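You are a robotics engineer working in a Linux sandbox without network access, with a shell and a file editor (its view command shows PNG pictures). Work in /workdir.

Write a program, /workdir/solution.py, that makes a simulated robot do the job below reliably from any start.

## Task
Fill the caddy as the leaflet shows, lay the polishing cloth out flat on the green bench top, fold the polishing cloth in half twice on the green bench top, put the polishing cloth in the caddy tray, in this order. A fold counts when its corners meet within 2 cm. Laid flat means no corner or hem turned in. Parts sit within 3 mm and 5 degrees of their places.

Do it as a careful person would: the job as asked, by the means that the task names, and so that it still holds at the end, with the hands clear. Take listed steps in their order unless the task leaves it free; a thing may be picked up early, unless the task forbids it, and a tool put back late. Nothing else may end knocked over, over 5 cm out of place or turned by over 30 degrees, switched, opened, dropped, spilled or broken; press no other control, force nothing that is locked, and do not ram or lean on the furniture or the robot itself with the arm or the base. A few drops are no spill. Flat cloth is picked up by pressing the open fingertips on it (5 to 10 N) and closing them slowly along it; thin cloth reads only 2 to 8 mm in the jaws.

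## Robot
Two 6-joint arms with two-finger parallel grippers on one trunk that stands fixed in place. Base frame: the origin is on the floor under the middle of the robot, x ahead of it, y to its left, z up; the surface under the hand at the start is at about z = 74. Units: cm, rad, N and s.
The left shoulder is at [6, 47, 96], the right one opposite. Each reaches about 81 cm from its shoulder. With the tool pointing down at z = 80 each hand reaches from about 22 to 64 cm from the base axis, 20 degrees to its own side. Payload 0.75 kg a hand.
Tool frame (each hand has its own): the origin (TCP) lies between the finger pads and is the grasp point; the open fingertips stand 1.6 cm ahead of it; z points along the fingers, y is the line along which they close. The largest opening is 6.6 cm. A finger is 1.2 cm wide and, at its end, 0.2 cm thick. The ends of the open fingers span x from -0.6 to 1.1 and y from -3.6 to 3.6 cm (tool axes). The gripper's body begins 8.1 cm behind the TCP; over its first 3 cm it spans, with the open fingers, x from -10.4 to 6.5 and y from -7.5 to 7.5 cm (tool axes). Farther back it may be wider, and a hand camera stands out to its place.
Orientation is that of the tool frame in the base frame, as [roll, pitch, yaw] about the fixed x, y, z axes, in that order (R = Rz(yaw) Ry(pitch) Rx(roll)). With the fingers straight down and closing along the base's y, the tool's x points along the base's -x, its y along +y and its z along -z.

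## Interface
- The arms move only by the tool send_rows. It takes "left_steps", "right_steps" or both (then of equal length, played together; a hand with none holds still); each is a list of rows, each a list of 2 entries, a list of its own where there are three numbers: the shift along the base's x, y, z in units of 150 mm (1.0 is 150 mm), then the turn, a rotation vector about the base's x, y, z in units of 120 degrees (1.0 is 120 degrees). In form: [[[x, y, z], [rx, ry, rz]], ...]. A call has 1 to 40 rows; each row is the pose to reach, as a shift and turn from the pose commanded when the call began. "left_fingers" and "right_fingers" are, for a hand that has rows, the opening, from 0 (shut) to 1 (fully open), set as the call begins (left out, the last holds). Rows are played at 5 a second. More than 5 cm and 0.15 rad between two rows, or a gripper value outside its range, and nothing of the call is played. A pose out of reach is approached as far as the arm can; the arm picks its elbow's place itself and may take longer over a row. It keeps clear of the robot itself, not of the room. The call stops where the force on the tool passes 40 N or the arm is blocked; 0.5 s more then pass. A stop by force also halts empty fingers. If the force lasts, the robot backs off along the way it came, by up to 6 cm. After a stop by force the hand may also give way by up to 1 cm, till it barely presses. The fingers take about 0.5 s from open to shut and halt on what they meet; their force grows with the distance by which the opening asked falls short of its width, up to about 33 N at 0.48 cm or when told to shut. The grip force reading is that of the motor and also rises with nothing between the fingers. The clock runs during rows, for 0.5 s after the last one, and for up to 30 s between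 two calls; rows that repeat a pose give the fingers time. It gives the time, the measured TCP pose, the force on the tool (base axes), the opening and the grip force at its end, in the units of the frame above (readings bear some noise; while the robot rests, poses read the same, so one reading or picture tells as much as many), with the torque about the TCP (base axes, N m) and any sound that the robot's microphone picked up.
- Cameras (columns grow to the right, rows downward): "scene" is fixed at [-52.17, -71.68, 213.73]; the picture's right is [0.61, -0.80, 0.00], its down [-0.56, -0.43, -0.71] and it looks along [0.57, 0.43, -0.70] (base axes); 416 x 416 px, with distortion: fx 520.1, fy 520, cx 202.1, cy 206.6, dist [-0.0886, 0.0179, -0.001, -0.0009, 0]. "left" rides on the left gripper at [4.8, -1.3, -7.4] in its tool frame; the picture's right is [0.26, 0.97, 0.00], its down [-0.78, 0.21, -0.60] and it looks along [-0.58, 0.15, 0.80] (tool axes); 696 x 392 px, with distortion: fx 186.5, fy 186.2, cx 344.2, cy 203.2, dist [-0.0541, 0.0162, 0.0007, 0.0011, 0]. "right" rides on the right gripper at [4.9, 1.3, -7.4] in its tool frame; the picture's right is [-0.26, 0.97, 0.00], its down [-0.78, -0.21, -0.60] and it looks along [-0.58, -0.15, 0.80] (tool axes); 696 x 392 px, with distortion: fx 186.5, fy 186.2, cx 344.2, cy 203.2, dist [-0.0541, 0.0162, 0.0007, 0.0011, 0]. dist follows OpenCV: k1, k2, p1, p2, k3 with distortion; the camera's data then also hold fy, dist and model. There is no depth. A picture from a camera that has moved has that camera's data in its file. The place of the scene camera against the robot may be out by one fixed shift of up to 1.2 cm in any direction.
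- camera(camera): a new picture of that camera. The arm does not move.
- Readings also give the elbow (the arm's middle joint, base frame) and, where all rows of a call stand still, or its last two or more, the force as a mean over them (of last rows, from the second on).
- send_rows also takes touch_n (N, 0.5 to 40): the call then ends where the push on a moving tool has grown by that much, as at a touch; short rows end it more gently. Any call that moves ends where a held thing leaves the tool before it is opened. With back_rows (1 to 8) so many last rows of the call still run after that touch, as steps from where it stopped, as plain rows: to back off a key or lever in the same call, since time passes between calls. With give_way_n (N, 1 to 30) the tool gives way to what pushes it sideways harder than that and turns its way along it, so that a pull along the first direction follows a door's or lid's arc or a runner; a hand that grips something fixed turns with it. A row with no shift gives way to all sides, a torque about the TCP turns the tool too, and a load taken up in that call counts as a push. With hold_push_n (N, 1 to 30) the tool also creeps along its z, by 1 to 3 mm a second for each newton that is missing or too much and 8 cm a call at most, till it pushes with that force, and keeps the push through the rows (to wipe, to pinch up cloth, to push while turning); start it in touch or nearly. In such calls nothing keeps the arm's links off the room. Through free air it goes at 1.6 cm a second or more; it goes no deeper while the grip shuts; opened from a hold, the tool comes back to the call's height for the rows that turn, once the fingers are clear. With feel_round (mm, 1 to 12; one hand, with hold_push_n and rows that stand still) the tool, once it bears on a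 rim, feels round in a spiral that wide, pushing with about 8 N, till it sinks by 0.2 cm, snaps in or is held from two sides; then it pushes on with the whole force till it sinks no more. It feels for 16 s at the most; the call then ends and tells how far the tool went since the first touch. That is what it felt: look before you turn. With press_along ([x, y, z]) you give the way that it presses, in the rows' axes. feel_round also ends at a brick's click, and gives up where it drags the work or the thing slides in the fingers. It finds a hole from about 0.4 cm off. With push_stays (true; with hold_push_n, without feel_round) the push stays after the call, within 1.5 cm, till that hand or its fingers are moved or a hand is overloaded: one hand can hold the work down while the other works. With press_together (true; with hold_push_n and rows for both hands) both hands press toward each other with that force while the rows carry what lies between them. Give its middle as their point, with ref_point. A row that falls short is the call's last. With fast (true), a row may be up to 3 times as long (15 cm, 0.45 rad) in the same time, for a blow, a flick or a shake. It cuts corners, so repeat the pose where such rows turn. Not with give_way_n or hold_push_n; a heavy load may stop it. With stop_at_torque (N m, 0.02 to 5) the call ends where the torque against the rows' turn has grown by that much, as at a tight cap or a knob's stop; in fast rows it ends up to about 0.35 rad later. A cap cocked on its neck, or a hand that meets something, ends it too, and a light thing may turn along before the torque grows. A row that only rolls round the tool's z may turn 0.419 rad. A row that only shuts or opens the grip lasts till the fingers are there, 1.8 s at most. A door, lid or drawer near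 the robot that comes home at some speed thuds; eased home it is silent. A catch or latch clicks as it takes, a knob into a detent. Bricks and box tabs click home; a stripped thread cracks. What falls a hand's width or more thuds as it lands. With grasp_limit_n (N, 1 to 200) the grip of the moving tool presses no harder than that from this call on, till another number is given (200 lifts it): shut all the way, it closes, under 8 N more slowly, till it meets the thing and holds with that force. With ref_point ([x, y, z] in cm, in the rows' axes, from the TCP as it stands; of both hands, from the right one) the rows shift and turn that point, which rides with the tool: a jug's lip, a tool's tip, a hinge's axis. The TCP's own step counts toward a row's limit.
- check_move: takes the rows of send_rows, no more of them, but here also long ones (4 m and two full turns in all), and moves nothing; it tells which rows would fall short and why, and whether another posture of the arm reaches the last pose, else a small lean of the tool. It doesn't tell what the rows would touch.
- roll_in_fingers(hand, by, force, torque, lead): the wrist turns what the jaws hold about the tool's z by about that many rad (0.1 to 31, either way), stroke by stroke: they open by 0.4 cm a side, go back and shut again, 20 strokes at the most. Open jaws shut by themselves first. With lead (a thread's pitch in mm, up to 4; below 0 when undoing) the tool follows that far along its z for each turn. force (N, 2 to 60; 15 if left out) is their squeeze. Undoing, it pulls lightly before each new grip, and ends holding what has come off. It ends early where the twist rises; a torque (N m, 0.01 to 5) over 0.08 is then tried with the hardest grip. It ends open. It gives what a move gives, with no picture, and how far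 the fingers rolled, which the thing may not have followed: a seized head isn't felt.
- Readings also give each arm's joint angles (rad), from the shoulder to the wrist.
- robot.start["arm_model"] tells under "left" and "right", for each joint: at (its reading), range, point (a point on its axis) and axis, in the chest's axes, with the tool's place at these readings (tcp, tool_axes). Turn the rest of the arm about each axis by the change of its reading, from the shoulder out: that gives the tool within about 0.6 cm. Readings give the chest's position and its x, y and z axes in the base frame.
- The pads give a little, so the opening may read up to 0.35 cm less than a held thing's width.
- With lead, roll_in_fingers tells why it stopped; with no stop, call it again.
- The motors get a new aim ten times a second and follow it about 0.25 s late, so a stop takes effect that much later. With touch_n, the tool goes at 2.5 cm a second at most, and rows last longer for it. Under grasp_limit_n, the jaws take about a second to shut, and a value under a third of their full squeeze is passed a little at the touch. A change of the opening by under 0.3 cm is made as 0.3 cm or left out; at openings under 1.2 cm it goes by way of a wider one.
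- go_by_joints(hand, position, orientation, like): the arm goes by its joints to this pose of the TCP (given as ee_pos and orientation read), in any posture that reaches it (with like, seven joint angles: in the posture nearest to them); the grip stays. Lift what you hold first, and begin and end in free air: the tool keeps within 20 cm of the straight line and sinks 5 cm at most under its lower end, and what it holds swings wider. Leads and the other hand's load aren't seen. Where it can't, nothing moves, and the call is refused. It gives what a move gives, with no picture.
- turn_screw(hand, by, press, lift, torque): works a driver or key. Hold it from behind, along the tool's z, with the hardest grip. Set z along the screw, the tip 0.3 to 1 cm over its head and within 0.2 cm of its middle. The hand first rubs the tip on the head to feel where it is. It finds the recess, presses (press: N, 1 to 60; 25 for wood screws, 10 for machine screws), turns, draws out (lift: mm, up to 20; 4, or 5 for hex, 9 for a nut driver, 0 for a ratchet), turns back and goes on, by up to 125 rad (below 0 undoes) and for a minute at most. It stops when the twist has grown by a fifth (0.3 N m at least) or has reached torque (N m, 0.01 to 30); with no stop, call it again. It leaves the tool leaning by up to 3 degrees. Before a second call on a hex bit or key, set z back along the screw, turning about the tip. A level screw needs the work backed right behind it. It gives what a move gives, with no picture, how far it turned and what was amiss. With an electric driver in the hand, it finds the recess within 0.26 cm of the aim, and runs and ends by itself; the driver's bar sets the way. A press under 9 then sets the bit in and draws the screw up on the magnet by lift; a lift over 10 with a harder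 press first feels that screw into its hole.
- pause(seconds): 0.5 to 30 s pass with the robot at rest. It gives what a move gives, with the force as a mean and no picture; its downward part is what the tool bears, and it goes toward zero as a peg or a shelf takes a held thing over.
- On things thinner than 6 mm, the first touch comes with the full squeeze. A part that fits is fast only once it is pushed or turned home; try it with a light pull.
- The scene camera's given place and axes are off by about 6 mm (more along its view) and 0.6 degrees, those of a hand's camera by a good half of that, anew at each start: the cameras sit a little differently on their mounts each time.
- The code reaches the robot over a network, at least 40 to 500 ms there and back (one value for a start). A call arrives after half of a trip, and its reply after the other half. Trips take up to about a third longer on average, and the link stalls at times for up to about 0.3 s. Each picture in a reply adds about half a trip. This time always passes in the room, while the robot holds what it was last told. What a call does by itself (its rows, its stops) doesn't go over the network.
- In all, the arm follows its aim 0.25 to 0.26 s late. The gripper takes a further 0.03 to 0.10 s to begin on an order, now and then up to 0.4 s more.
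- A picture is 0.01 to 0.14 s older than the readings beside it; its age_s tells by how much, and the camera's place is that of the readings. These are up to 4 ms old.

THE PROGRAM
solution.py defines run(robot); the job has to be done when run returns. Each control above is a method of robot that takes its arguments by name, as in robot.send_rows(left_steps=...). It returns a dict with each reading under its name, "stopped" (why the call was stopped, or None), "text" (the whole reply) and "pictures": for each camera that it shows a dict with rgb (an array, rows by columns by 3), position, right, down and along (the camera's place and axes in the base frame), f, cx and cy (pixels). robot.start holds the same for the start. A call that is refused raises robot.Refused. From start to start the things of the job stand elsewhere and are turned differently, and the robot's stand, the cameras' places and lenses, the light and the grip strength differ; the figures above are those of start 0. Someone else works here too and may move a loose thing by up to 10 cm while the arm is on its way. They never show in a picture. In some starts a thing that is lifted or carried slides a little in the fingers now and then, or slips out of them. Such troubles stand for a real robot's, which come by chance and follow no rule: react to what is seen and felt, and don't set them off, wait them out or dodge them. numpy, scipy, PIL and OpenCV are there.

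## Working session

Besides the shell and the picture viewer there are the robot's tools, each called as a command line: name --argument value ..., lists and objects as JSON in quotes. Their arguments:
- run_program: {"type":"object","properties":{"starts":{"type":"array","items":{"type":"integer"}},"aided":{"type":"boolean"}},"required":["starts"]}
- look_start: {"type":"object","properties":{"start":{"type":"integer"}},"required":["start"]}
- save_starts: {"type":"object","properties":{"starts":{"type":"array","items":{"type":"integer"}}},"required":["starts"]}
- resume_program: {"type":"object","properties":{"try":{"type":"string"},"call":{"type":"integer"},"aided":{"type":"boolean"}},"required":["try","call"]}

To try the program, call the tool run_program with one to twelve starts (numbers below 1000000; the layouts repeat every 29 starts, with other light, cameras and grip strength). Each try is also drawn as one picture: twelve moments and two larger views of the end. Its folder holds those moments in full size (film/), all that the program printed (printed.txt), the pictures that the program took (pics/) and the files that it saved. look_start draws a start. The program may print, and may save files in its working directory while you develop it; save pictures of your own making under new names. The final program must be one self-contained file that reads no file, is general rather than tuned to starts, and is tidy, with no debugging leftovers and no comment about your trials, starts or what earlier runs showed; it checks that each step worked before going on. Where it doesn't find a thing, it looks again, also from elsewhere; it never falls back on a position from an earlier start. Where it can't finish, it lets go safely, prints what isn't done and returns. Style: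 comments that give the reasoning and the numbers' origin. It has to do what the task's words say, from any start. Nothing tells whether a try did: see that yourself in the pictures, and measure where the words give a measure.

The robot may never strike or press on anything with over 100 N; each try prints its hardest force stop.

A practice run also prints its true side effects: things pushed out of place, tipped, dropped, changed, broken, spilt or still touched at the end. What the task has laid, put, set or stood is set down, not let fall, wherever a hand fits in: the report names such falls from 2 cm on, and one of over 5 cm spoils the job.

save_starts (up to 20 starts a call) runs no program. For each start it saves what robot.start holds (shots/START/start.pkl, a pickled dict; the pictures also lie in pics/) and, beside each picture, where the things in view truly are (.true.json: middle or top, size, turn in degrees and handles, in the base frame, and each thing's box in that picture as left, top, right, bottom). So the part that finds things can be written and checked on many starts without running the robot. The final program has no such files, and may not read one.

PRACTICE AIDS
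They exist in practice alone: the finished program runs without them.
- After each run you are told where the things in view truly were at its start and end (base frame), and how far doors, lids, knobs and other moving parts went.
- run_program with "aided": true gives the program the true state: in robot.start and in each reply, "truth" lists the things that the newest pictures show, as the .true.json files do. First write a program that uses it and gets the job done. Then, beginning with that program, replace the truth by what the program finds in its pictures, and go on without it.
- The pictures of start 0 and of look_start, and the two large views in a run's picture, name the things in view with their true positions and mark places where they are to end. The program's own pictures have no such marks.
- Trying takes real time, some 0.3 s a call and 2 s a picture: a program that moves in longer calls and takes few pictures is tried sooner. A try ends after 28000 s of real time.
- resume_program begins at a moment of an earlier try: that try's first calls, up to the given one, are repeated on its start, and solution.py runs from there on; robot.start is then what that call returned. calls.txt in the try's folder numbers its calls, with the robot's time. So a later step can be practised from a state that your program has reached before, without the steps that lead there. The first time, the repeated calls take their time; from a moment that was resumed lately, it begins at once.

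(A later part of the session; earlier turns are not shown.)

```bash
cd /workdir; cat src/k_spread.py; cat src/i_cloth.py
```

```text
# ---------------------------------------------------------------- spreading the cloth

NEAR_X = 28.5                         # where the spread cloth's near edge is to lie
AHEAD = np.array([1.0, 0.0, 0.0])
HANG = np.array([37.0, 0.0, 130.0])   # from here the cloth hangs within both hands' reach


def toward(degrees):
    return flat(np.radians(degrees))


class Spreading(Handling):
    """Lays the cloth out flat.

    Whatever hangs lowest is a corner, and under that hangs the opposite one. Stretched between
    the two, the cloth is laid down as a doubled triangle, whose top layer ends in a third corner.
    From two neighbouring corners it hangs open. Corners that trail as it is laid come to lie
    flat, so it is laid away from the robot first, and then back by those.
    """

    def __init__(self, work):
        super().__init__(work)
        # The cloth's left edge: clear of the caddy, and where both hands reach it.
        self.edge = min(self.scene.caddy[1] - 15, 3.0)
        self.near = np.array([48, self.scene.caddy[1] - 53, BENCH_Z])
        self.endings = [(self.spot(NEAR_X, 0, 0.1), toward(-45)), (self.spot(NEAR_X, SIDE, 0.1), toward(45))]

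    def spot(self, x, across, height):
        """A point so far to the right of the cloth's left edge and so high over the bench."""
        return np.array([x, self.edge - across, BENCH_Z + height])

    def look(self, tag=""):
        self.work.park(self.left)
        outline = self.survey(self.near)
        self.near = outline.middle
        corners, gap = outline.quadrangle()  # say(
        dump(self, outline, tag); say("LOOK", tag, self.rig.robot.n, self.rig.robot.t, len(outline.views), round(outline.area / SIDE ** 2, 3), norm(corners - np.roll(corners, 1, 0)), round(float(gap), 2), true_cloth(self))
        return outline

    def hang_up(self, outline):
        """The right hand pinches the cloth near a tip of its outline, and lifts it."""
        cells = (outline.middle + grid(*[np.arange(-24, 24.1, 0.75)] * 2, 0.0)).reshape(-1, 3)
        tips = np.array([tip for _, tip, _, _ in outline.corners()] or [outline.middle])
        costs = 3 * np.maximum(2.8 - outline.depth(cells), 0) + norm(cells[:, None] - tips).min(1)
        costs += np.maximum(norm((cells - self.right.shoulder)[:, :2]) - 56, 0) - 0.5 * norm(cells - outline.middle)
        costs += 3 * np.maximum(6 - self.scene.caddy_distance(cells), 0) + 3 * np.maximum(self.scene.front + 4 - cells[:, 0], 0)
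        spot = cells[costs.argmin()]
        inward = unit(outline.middle - spot + 0.01 * AHEAD)
        lines = [(spot, flat(heading(inward) + turn), abs(turn)) for turn in (0, 0.5, -0.5, 1, -1)]
        pinch, = self.best_of(self.choices(self.right, spot, inward, lines, 5.0))
        self.work.go(self.right, self.scene.raised(self.right, pinch.pose, 12), opening=pinch.opening)
        say("  heap", true_tip(self, spot))
        if not self.pinch_up(pinch):
            raise Trouble("the cloth couldn't be pinched up")
        self.carry({self.right: [(at_height(0.8 * spot + 0.2 * HANG, 108), pinch.yaw),
                                 (HANG, self.right.bearing(HANG) + np.pi / 2)]}, 18)

    def go_round(self, arm, turn):
        """Move the level, open hand on an arc round the hanging cloth, to point at it from there."""
        now = wrap(heading(arm.pose[1][:, 2]) - arm.bearing(HANG))
        turns = np.linspace(now, turn, 2 + int(abs(turn - now) / 0.2))[1:]
        self.rig.move(arm, *[aimed(at_height(HANG, 94), 18, arm.bearing(HANG) + t, 90) for t in turns], speed=25, hold=2)

    def look_round(self, arm, holder):
        """The cloth hanging from the other hand, seen from straight on and from both sides."""
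        self.work.go(arm, aimed(at_height(HANG, 94), 18, arm.bearing(HANG), 90), opening=MAX_OPENING)
        views = [self.rig.look(arm)]
        for side in (-1, 1):
            self.go_round(arm, side * arm.side * np.pi / 4)
            views.append(self.rig.look(arm))
        hanging = Hanging(views, tips_of(holder.pose))
        say("HANG", arm.name, self.rig.robot.n, self.rig.robot.t, hanging.length, hanging.tip, true_cloth(self))
        if hanging.tip[2] < 102.5 or holder.pose[0][2] < HANG[2] - 5:
            return hanging
        # Seen from far below, a tip can't be told from what hangs in front of it.
        self.carry({holder: [(HANG - 12 * UP, yaw_of(holder.pose[1]))]})
        return self.look_round(arm, holder)

    def take_tip(self, arm, hanging, height):
        """Shut the level jaws so high above the hanging cloth's tip, and tell whether they hold it."""
        tail, point = hanging.section(height + 1.4, 5), hanging.section(height, 3).mean(0)
        yaw = min(arm.bearing(HANG) + np.radians([45, -45]), key=lambda a: np.ptp(tail @ flat(a + np.pi / 2)))
        self.go_round(arm, yaw - arm.bearing(HANG))
        # Low down the wrist has to clear the robot's platform, higher up its straight posture.
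        before, pose = (aimed(point, short, yaw, 75 + 1.2 * (point[2] - 88)) for short in (9, 0))
        self.rig.move(arm, before)
        self.rig.move(arm, pose, speed=10, hold=2)
        self.rig.shut(arm)
        say("  grip", arm.name, self.rig.robot.n, np.degrees(yaw).round(), arm.pose[0], arm.pose[0] - pose[0], arm.width, true_near(self, arm))
        if self.holds(arm):
            self.rig.move(arm, (pose[0], rot_z(arm.bearing(pose[0]) - yaw) @ pose[1]))
            return True
        self.rig.move(arm, before, opening=MAX_OPENING)
        self.go_round(arm, 0)
        return False

    def pass_on(self, arm, other, length):
        """The hand that holds the tip lifts it, as the other one lets go."""
        # The old hold goes round and down to its own side first, so that the cloth doesn't fall far.
        spots = np.linspace(tips_of(arm.pose), at_height(HANG, 110), 4)[1:]
        aparts = min(0.88 * length, 27) * unit([[0, other.side, up] for up in (0.7, 0.1, -0.4)])
        self.carry({arm: [(spot, arm.bearing(spot)) for spot in spots],
                    other: [(spot, other.bearing(spot)) for spot in spots + aparts]}, 18, lean=0.6)
        self.rig.jaws(other, MAX_OPENING)
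        self.rig.swing(other, (other.pose[0] - 12 * flat(other.bearing(HANG)) + 3 * UP, other.pose[1]))
        # From jaws that lie one above the other, the cloth hangs straightest.
        self.carry({arm: [(HANG, arm.bearing(HANG) - arm.side * np.pi / 2)]}, 12, hold=3)

    def take_diagonal(self):
        """Pass the cloth from hand to hand till they hold opposite corners; return how far apart."""
        free, holder, misses = self.left, self.right, 0
        for enough in (35, 35, 34, 33, 32, 32):
            hanging = self.look_round(free, holder)
            if not self.take_tip(free, hanging, 2.5 if misses else 1.6):
                # Turned another way, it shows another outline.
                misses += 1
                yaw = holder.bearing(HANG) - holder.side * (0.5 if misses % 2 else 2.3)
                self.carry({holder: [(tips_of(holder.pose), yaw)]}, hold=5)
            elif hanging.length > enough:     # from a corner it hangs 44 cm, less the grip and its curling
                return min(hanging.length + (-0.4 if misses else 0.5), 38.5)
            else:
                self.pass_on(free, holder, hanging.length)
                free, holder, misses = holder, free, 0
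        raise Trouble("two opposite corners were not found")

    def bring_both(self, ends, yaws, rises=(0.25, 0.55, 0.85, 1), shares=(0, 0.15, 0.55, 1), lean=0.0):
        """Bring both hands to their ends, upward first, with the cloth between them kept as taut."""
        starts, ends = np.array([tips_of(arm.pose) for arm in self.rig.arms]), np.array(ends)
        lines = np.array([starts[1] - starts[0], ends[1] - ends[0]])
        ways = {}
        for arm, start, end, yaw, side in zip(self.rig.arms, starts, ends, yaws, (-1, 1)):
            first = wrap(yaw_of(arm.pose[1]) - arm.bearing(start)) + arm.bearing(start)
            last = wrap(yaw - arm.bearing(end)) + arm.bearing(end)
            ways[arm] = []
            for share, rise in zip(shares, rises):
                middle = starts.mean(0) + (ends - starts).mean(0) * [share, share, rise]
                half = unit([1 - share, share] @ unit(lines)) * ([1 - share, share] @ norm(lines)) / 2
                ways[arm].append((middle + side * half, first + (last - first) * share))
        self.carry(ways, 16, hold=4, lean=lean)
        say("  hang", self.rig.robot.t, np.degrees(yaws).round(), norm(lines[1]), true_cloth(self))

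    def lay(self, ways, yaws, lean=0.0, above=3.0):
        """Lift the cloth till it hangs clear above the start of both hands' ways, and lead it along them."""
        self.bring_both([way[0] + above * UP for way in ways], yaws, lean=lean)
        self.rig.look()  # say(
        self.carry({arm: [(spot, yaw) for spot in way] for arm, way, yaw in zip(self.rig.arms, ways, yaws)}, 11, lean=lean)
        say("  laid", true_cloth(self))

    def lay_triangle(self, span):
        """Stretch the diagonal and lay the two halves on each other; the left hand keeps hold."""
        yaws, steps = (-np.pi / 2, np.pi / 2), (0.25, 0.5, 0.75, 1)
        self.bring_both([self.spot(44, 1.5 + across, 35) for across in (0, span)], yaws, steps, steps)
        ways = [glide(self.spot(30, 1.5 + across, 0), AHEAD, 24, 3) for across in (0, span)]
        self.carry({arm: [(spot, yaw) for spot in (way[0] + 4 * UP, *way)]
                    for arm, way, yaw in zip(self.rig.arms, ways, yaws)}, 12, lean=0.35)
        self.release({self.right: 3 * toward(-90)})
        return self.spot(50, 1.5 + span / 2, 0)

    def take_apex(self, near):
        """The right hand pinches the triangle's top layer, which may end 7 cm short of the lower one."""
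        pinch = None
        for depth in (0, 9, 6.5):
            if pinch:
                self.undo(pinch)
            outline = Outline([self.view_of(self.right, near - 3 * AHEAD, 30)], self.scene)
            outline.views = [self.rig.last_view]; dump(self, outline, "apex"); say("APEX", depth, self.rig.robot.n, self.rig.robot.t, true_cloth(self))
            points = outline.points[np.abs(outline.points[:, 1] - near[1]) < 13]
            if outline.area < 150 or not len(points):
                raise Trouble("the cloth's free corners were not seen")
            tip = points[points[:, 0].argmax()]
            if depth:
                spot = tip - AHEAD * np.clip(tip[0] - 36.5, 6.5, depth)
                spots = [(spot, flat(turn), abs(abs(turn) - 0.8)) for turn in np.arange(-1.2, 1.3, 0.4)]
                choices = self.choices(self.right, tip, -AHEAD, spots)
            else:
                choices = self.at_corner(self.right, outline, tip, -AHEAD)
            pinch = self.take(self.best_of(choices, beside=self.left.pose)[0], outline, 9.0)
            if self.right.width < 0.29:       # a pleat of one layer reads up to 0.27 cm
                break
        return pinch

    def lay_away(self, lengths, acrosses, yaws):
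        """Draw the cloth out away from the robot, from so far below each hand and right of its edge.

        Its lower end is let down in front of the bench, whose edge then combs the corners out.
        The hands stay above the bottles till the near hem is well on the bench, and sink short of them.
        """
        front = self.scene.front
        ways = [[self.spot(x, 1 + across, max(length - less, 10))
                 for x, less in ((front - 3.3, 1), (front - 3.3, 9), (33, 14), (44, 17), (56.5, 17.5))]
                + [self.spot(52.5, 1 + across, 5.5)] for length, across in zip(lengths, acrosses)]
        self.lay(ways, yaws, 0.25)
        self.release({arm: 0 * AHEAD for arm in self.rig.arms}, 3.0)
        self.near = self.spot(43, SIDE / 2, 0)

    def near_corners(self, outline):
        """The outline's near left and near right tip, each as doubt, tip and inward direction."""
        corners, found = outline.corners(), []
        for way in (toward(135), toward(-135)):
            point = outline.points[(outline.points @ way).argmax()]
            close = [corner[:3] for corner in corners if norm(corner[1] - point) < 3]
            found.append(close[0] if close else (9.0, point, -way))
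        say("  near", [(doubt, true_tip(self, tip), round(np.degrees(heading(inward)))) for doubt, tip, inward in found], norm(found[0][1] - found[1][1]))
        return found

    def take_both(self, outline, pinches):
        """Make two pinches, one after the other, since each draws the cloth along a little."""
        return [self.take(pinch, outline) for pinch in pinches]

    def turn_round(self, outline, corners):
        """Lay the cloth away from the robot by its near tips, so that the far ones come near."""
        pinches = self.best_of(*(self.at_corner(arm, outline, tip, inward, 1.8)
                                 for arm, (_, tip, inward) in zip(self.rig.arms, corners)))
        # Where the holds lie on the cloth, going by its near hem and the better of its corners.
        point, hem = outline.longest_edge(-AHEAD)
        lengths = [SIDE - (pinch.hold - point) @ np.cross(UP, hem) for pinch in pinches]
        left = corners[0][1] if corners[0][0] < corners[1][0] else corners[1][1] - SIDE * hem
        acrosses = np.array([(pinch.spot - left) @ hem for pinch in pinches])
        say("  turn", np.degrees(heading(hem)), lengths, acrosses)
        pinches = self.take_both(outline, pinches)
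        self.lay_away(np.clip(lengths, 17, 29), acrosses - acrosses[0] + np.clip(acrosses[0], 2, 7), [pinch.yaw for pinch in pinches])

    def lay_flat(self, outline, corners):
        """Let the cloth hang from its near hem and draw it out toward the robot."""
        choices, hem = [], unit(corners[1][1] - corners[0][1])
        square = np.cross(UP, hem)
        for arm, (_, tip, _), ending in zip(self.rig.arms, corners, self.endings):
            # Square to the hem and 2.5 cm from the corner, a pleat can be drawn out again.
            edge = outline.points[norm(outline.points - tip - hem * arm.side * 2.5).argmin()]
            choices.append(self.choices(arm, tip, unit(hem * arm.side + square),
                                        [(edge + square * (PINCH / 2 + 1), square, 0)], ending=ending))
        pinches = self.take_both(outline, self.best_of(*choices))
        laid = [pinch.moved(*ending) for pinch, ending in zip(pinches, self.endings)]
        self.lay([glide(p.hold, AHEAD, NEAR_X + SIDE - p.hold[0], 4.5) for p in laid], [p.yaw for p in laid])
        self.undo(*laid)
        self.near = self.spot(NEAR_X + 14, SIDE / 2, 0)

    def open_out(self, outline):
        """Get from any heap to the cloth lying open."""
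        self.hang_up(outline)
        pinch = self.take_apex(self.lay_triangle(self.take_diagonal()))
        span = max(norm(tips_of(self.left.pose) - tips_of(self.right.pose)), 22)
        self.lay_away([SIDE - 2, SIDE - 0.7 * norm(pinch.hold - pinch.tip)], [2, 1.5 + span], (-np.pi / 2, pinch.yaw))

    @staticmethod
    def lies_flat(outline):
        corners, gap = outline.quadrangle()
        return gap < 1.1 and np.abs(norm(corners - np.roll(corners, 1, 0)) - SIDE).max() < 1.3

    def spread(self, outline):
        """Work on the cloth till it lies flat, and return its outline."""
        troubles = 0
        for _ in range(14):
            if self.lies_flat(outline):
                return outline
            if self.rig.robot.t > LIMIT[0]: raise Abort("late")  # say(
            corners = self.near_corners(outline)
            apart = norm(corners[0][1] - corners[1][1])
            try:
                if outline.area < 0.55 * SIDE ** 2 or not 18 < apart < SIDE + 2 or troubles > 1:
                    last = "open_out"  # say(
                    if self.rig.robot.t > LIMIT[0] - 130: raise Abort("late")  # say(
                    self.open_out(outline)
                elif not troubles and apart > SIDE - 1.5 and all(
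                        doubt < 1.6 and tip[0] > self.scene.front + 1 for doubt, tip, _ in corners):
                    last = "lay_flat"  # say(
                    self.lay_flat(outline, corners)
                else:
                    last = "turn_round"  # say(
                    self.turn_round(outline, corners)
                troubles = 0
            except Trouble as trouble:
                say("TROUBLE", last, trouble); last = "let_go"
                troubles += 1
                self.let_go()
            outline = self.look(last)
        raise Trouble("the cloth wouldn't lie flat")

    def let_go(self):
        """After a mishap: lower what is still held onto the bench, open the jaws and rise."""
        holders = [arm for arm in self.rig.arms if self.holds(arm)]
        # One hand is enough to lower the cloth, and two might pull against each other.
        for arm in sorted(self.rig.arms, key=lambda arm: arm in holders[-1:]):
            if arm in holders[-1:] and tips_of(arm.pose)[2] > BENCH_Z + 4:
                # It is lifted clear of the caddy and the bench's edge, and let down on free bench.
                self.near = self.spot(42, 16 - 3 * arm.side, 3)
                spots = [at_height(0.7 * tips_of(arm.pose) + 0.3 * HANG, 118), at_height(self.near, 118), self.near]
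                try:
                    self.carry({arm: [(spot, arm.bearing(spot)) for spot in spots]}, 16)
                except Trouble:
                    pass
            self.rig.jaws(arm, 4.0)
            if arm.pose[0][2] < ABOVE_ALL:
                self.rig.swing(arm, self.scene.raised(arm, arm.pose, ABOVE_ALL - arm.pose[0][2]), speed=12)
            self.work.park(arm)
LIMIT = [1e9]  # say(


# ---------------------------------------------------------------- seeing the cloth

SIDE = 31.5                           # of the square cloth, as measured in the pictures
CELL = 0.2                            # of the maps of the bench


def yellow(view):
    """How much each pixel looks like the cloth; overexposed, it is paler and greener."""
    bright = ramp(view.val, 220, 250)
    return view.hue_near(45 + 4 * bright, 11 + 4 * bright) * ramp(view.sat + 0.15 * bright, 0.4, 0.6)


def crossing(a, u, b, v):
    """Where two level lines meet, each given as a point and a direction."""
    return a + u * np.cross(b - a, v)[2] / (np.cross(u, v)[2] + 1e-9)


class Outline:
    """The cloth's outline on the bench, from one or more views."""

    def __init__(self, views, scene, z=BENCH_Z + 0.1):
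        xs, ys = np.arange(12, 90, CELL), scene.caddy[1] + np.arange(-90, 15, CELL)
        cells = grid(xs, ys, z)
        cloth, seen = np.ones(cells.shape[:2], np.float32), np.zeros(cells.shape[:2], bool)
        for view in views:
            colour, free = cv2.split(sample(np.dstack([yellow(view), view.free]).astype(np.float32),
                                            view.project(cells, spread=3.0)))
            # What stands up from the bench hides some of it, but never the same part in all views.
            cloth = np.where(free > 0.99, np.minimum(cloth, colour), cloth)
            seen |= free > 0.99
        seen &= scene.caddy_distance(cells) > 0.3
        mask = cv2.morphologyEx(((cloth > 0.5) & seen).astype(np.uint8), cv2.MORPH_CLOSE, np.ones((3, 3)))
        contours = cv2.findContours(mask, cv2.RETR_EXTERNAL, cv2.CHAIN_APPROX_NONE)[0]
        contour = max(contours, key=cv2.contourArea, default=np.zeros((1, 1, 2), np.int32))
        mask = cv2.drawContours(0 * mask, [contour], 0, 1, -1)
        self.area, self.middle, self.origin = mask.sum() * CELL ** 2, cells[mask > 0].mean(0), cells[0, 0]
        inside, outside = (cv2.distanceTransform(m, cv2.DIST_L2, cv2.DIST_MASK_PRECISE) for m in (mask, 1 - mask))
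        self.depths = (inside - outside + 0.5 - mask) * CELL
        rows, columns = contour[:, 0, 1], contour[:, 0, 0]
        hidden = cv2.dilate((~seen).astype(np.uint8), np.ones((5, 5)))[rows, columns]
        # Points 0.25 cm apart, counterclockwise as seen from above.
        points = gaussian_filter1d(cells[rows, columns], 1.0, axis=0, mode="wrap")
        way = np.r_[0, np.cumsum(norm(np.diff(points, axis=0)))]
        steps = np.arange(0, way[-1] + 0.01, 0.25)
        self.points = np.array([np.interp(steps, way, column) for column in points.T]).T
        self.hidden = np.interp(steps, way, hidden) > 0

    def depth(self, points):
        """How far the points lie inside the outline; negative outside."""
        return sample(self.depths + 50, (points - self.origin)[..., 1::-1] / CELL) - 50

    def inward(self, i):
        return np.cross(UP, self.line(i - 8, i + 9)[1])

    def line(self, first, last):
        """A point and the direction of the line through a run of the outline, and its crookedness."""
        run = np.take(self.points, np.arange(first, last), axis=0, mode="wrap")
        _, spread, axes = np.linalg.svd(run - run.mean(0), full_matrices=False)
        return run.mean(0), axes[0] * np.sign(axes[0] @ (run[-1] - run[0])), spread[1] / np.sqrt(len(run))

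    def corners(self):
        """The outline's tips as (doubt, tip, inward direction, index), the likest to a corner first."""
        before, after = (unit(np.roll(self.points, k, 0) - self.points) for k in (10, -10))
        sharp = (before * after).sum(1) - 2 * (np.cross(after, before)[:, 2] < 0)
        found = []
        while sharp.max() > -0.7:
            i = sharp.argmax()
            sharp[np.arange(i - 10, i + 11) % len(sharp)] = -2
            if np.take(self.hidden, np.arange(i - 6, i + 7), mode="wrap").any():
                continue
            doubt = 0
            for length in (24, 12):   # a true corner has straight edges at a right angle
                (a, u, bend_a), (b, v, bend_b) = self.line(i - length, i - 1), self.line(i + 2, i + length + 1)
                doubt += abs(np.arcsin(np.clip(u @ v, -1, 1))) + 3 * (bend_a + bend_b)
            tip = crossing(a, u, b, v)
            found.append((doubt, tip if norm(tip - self.points[i]) < 1 else self.points[i], unit(v - u), i))
        return sorted(found, key=lambda corner: corner[0])

    def longest_edge(self, outward):
        """A point on the longest straight edge that faces about outward, and its counterclockwise direction."""
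        hull = cv2.convexHull(self.points[:, :2].astype(np.float32))
        ends = cv2.approxPolyDP(hull, 0.7, True)[:, 0]
        ends = np.c_[ends, self.points[:len(ends), 2]]
        edges = np.roll(ends, -1, 0) - ends
        i = (norm(edges) * np.maximum(np.cross(unit(edges), UP) @ outward - 0.6, 0) ** 0.25).argmax()
        return ends[i], unit(edges[i])

    def quadrangle(self):
        """Near left, near right, far right and far left corner, and the outline's worst gap to them."""
        box = cv2.boxPoints(cv2.minAreaRect(self.points[:, :2].astype(np.float32)))
        box = np.c_[box, self.points[:4, 2]]
        box = box[np.argsort([wrap(heading(p - box.mean(0)) - np.radians(270)) for p in box])]
        lines = []
        for a, b in zip(box, np.roll(box, -1, 0)):
            first, last = (norm(self.points - (a + (b - a) * share)).argmin() for share in (0.12, 0.88))
            lines.append(self.line(first, first + max((last - first) % len(self.points), 3))[:2])
        corners = np.array([crossing(*lines[i - 1], *lines[i]) for i in range(4)])
        return corners, np.abs(self.depth(np.linspace(corners, np.roll(corners, -1, 0), 40))).max()

    def shift_in(self, view, near, radius, guess=np.zeros(3)):
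        """How far a new view shows the outline round a point to have shifted, and how well it fits.

        Shifts within 4 cm of the guess are tried. The fit is 1 if all that is seen agrees.
        """
        steps = CELL * np.arange(-20 - int(radius / CELL), 21 + int(radius / CELL))
        cells = grid(near[0] + steps, near[1] + steps, self.origin[2])
        colour, free = cv2.split(sample(np.dstack([yellow(view), view.free]).astype(np.float32),
                                        view.project(cells + guess, spread=3.0)))
        depth, seen = self.depth(cells[20:-20, 20:-20]), np.float32(free > 0.99)
        pattern = np.float32(np.sign(depth) * (np.abs(depth) < 1.5) * (norm(cells[20:-20, 20:-20] - near) < radius))
        agree = cv2.matchTemplate((2 * colour - 1) * seen, pattern, cv2.TM_CCORR)
        fit = agree / np.maximum(cv2.matchTemplate(seen, np.abs(pattern), cv2.TM_CCORR), 0.4 * np.abs(pattern).sum() + 1)
        shifts = grid(CELL * np.arange(-20, 21), CELL * np.arange(-20, 21), 0.0)
        best = np.unravel_index((fit - 0.01 * norm(shifts)).argmax(), fit.shape)
        return guess + shifts[best], fit[best]


class Hanging:
    """The cloth hanging from a point, as views from several sides show it."""

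    def __init__(self, views, top):
        steps = np.arange(-14, 14.1, 0.4)
        self.heights = np.arange(BENCH_Z + 6, top[2] - 8, 0.4)
        self.cells = np.stack(np.meshgrid(top[0] + steps, top[1] + steps, self.heights, indexing="ij"), -1)
        self.gaps = 0                 # how far each cell lies outside the views' outlines, in sum
        for view in views:
            pixels = view.project(self.cells)
            labels = cv2.connectedComponents(np.uint8(yellow(view) * view.free > 0.5))[1]
            plumb = sample(np.float32(labels), pixels[25:46:2, 25:46:2].round())
            counts = np.bincount(plumb.astype(int).ravel(), minlength=2)[1:]
            if counts.max() < 200:
                raise Trouble("the hanging cloth was not seen")
            outside = ~np.isin(labels, 1 + np.flatnonzero(counts > 0.2 * counts.max()))
            distance = sample(cv2.distanceTransform(np.uint8(outside), cv2.DIST_L2, 5) - 500, pixels) + 500
            self.gaps = self.gaps + distance * norm((top - view.pose[0])[:2]) / view.focal[0]
        # The cloth sways between the views, so a cell need not lie inside all outlines.
        self.tip = self.cells.reshape(-1, 3)[(self.cells[..., 2] + 0.8 * self.gaps).argmin()]
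        self.length = top[2] - self.tip[2]

    def section(self, height, radius=np.inf):
        """The cells that the cloth may fill at this height over its tip, within a radius of it."""
        level = np.abs(self.heights - self.tip[2] - height).argmin()
        cells = self.cells[:, :, level]
        gaps = np.where(norm((cells - self.tip)[..., :2]) < radius, self.gaps[:, :, level], np.inf)
        return cells[gaps < gaps.min() + 0.2]
```

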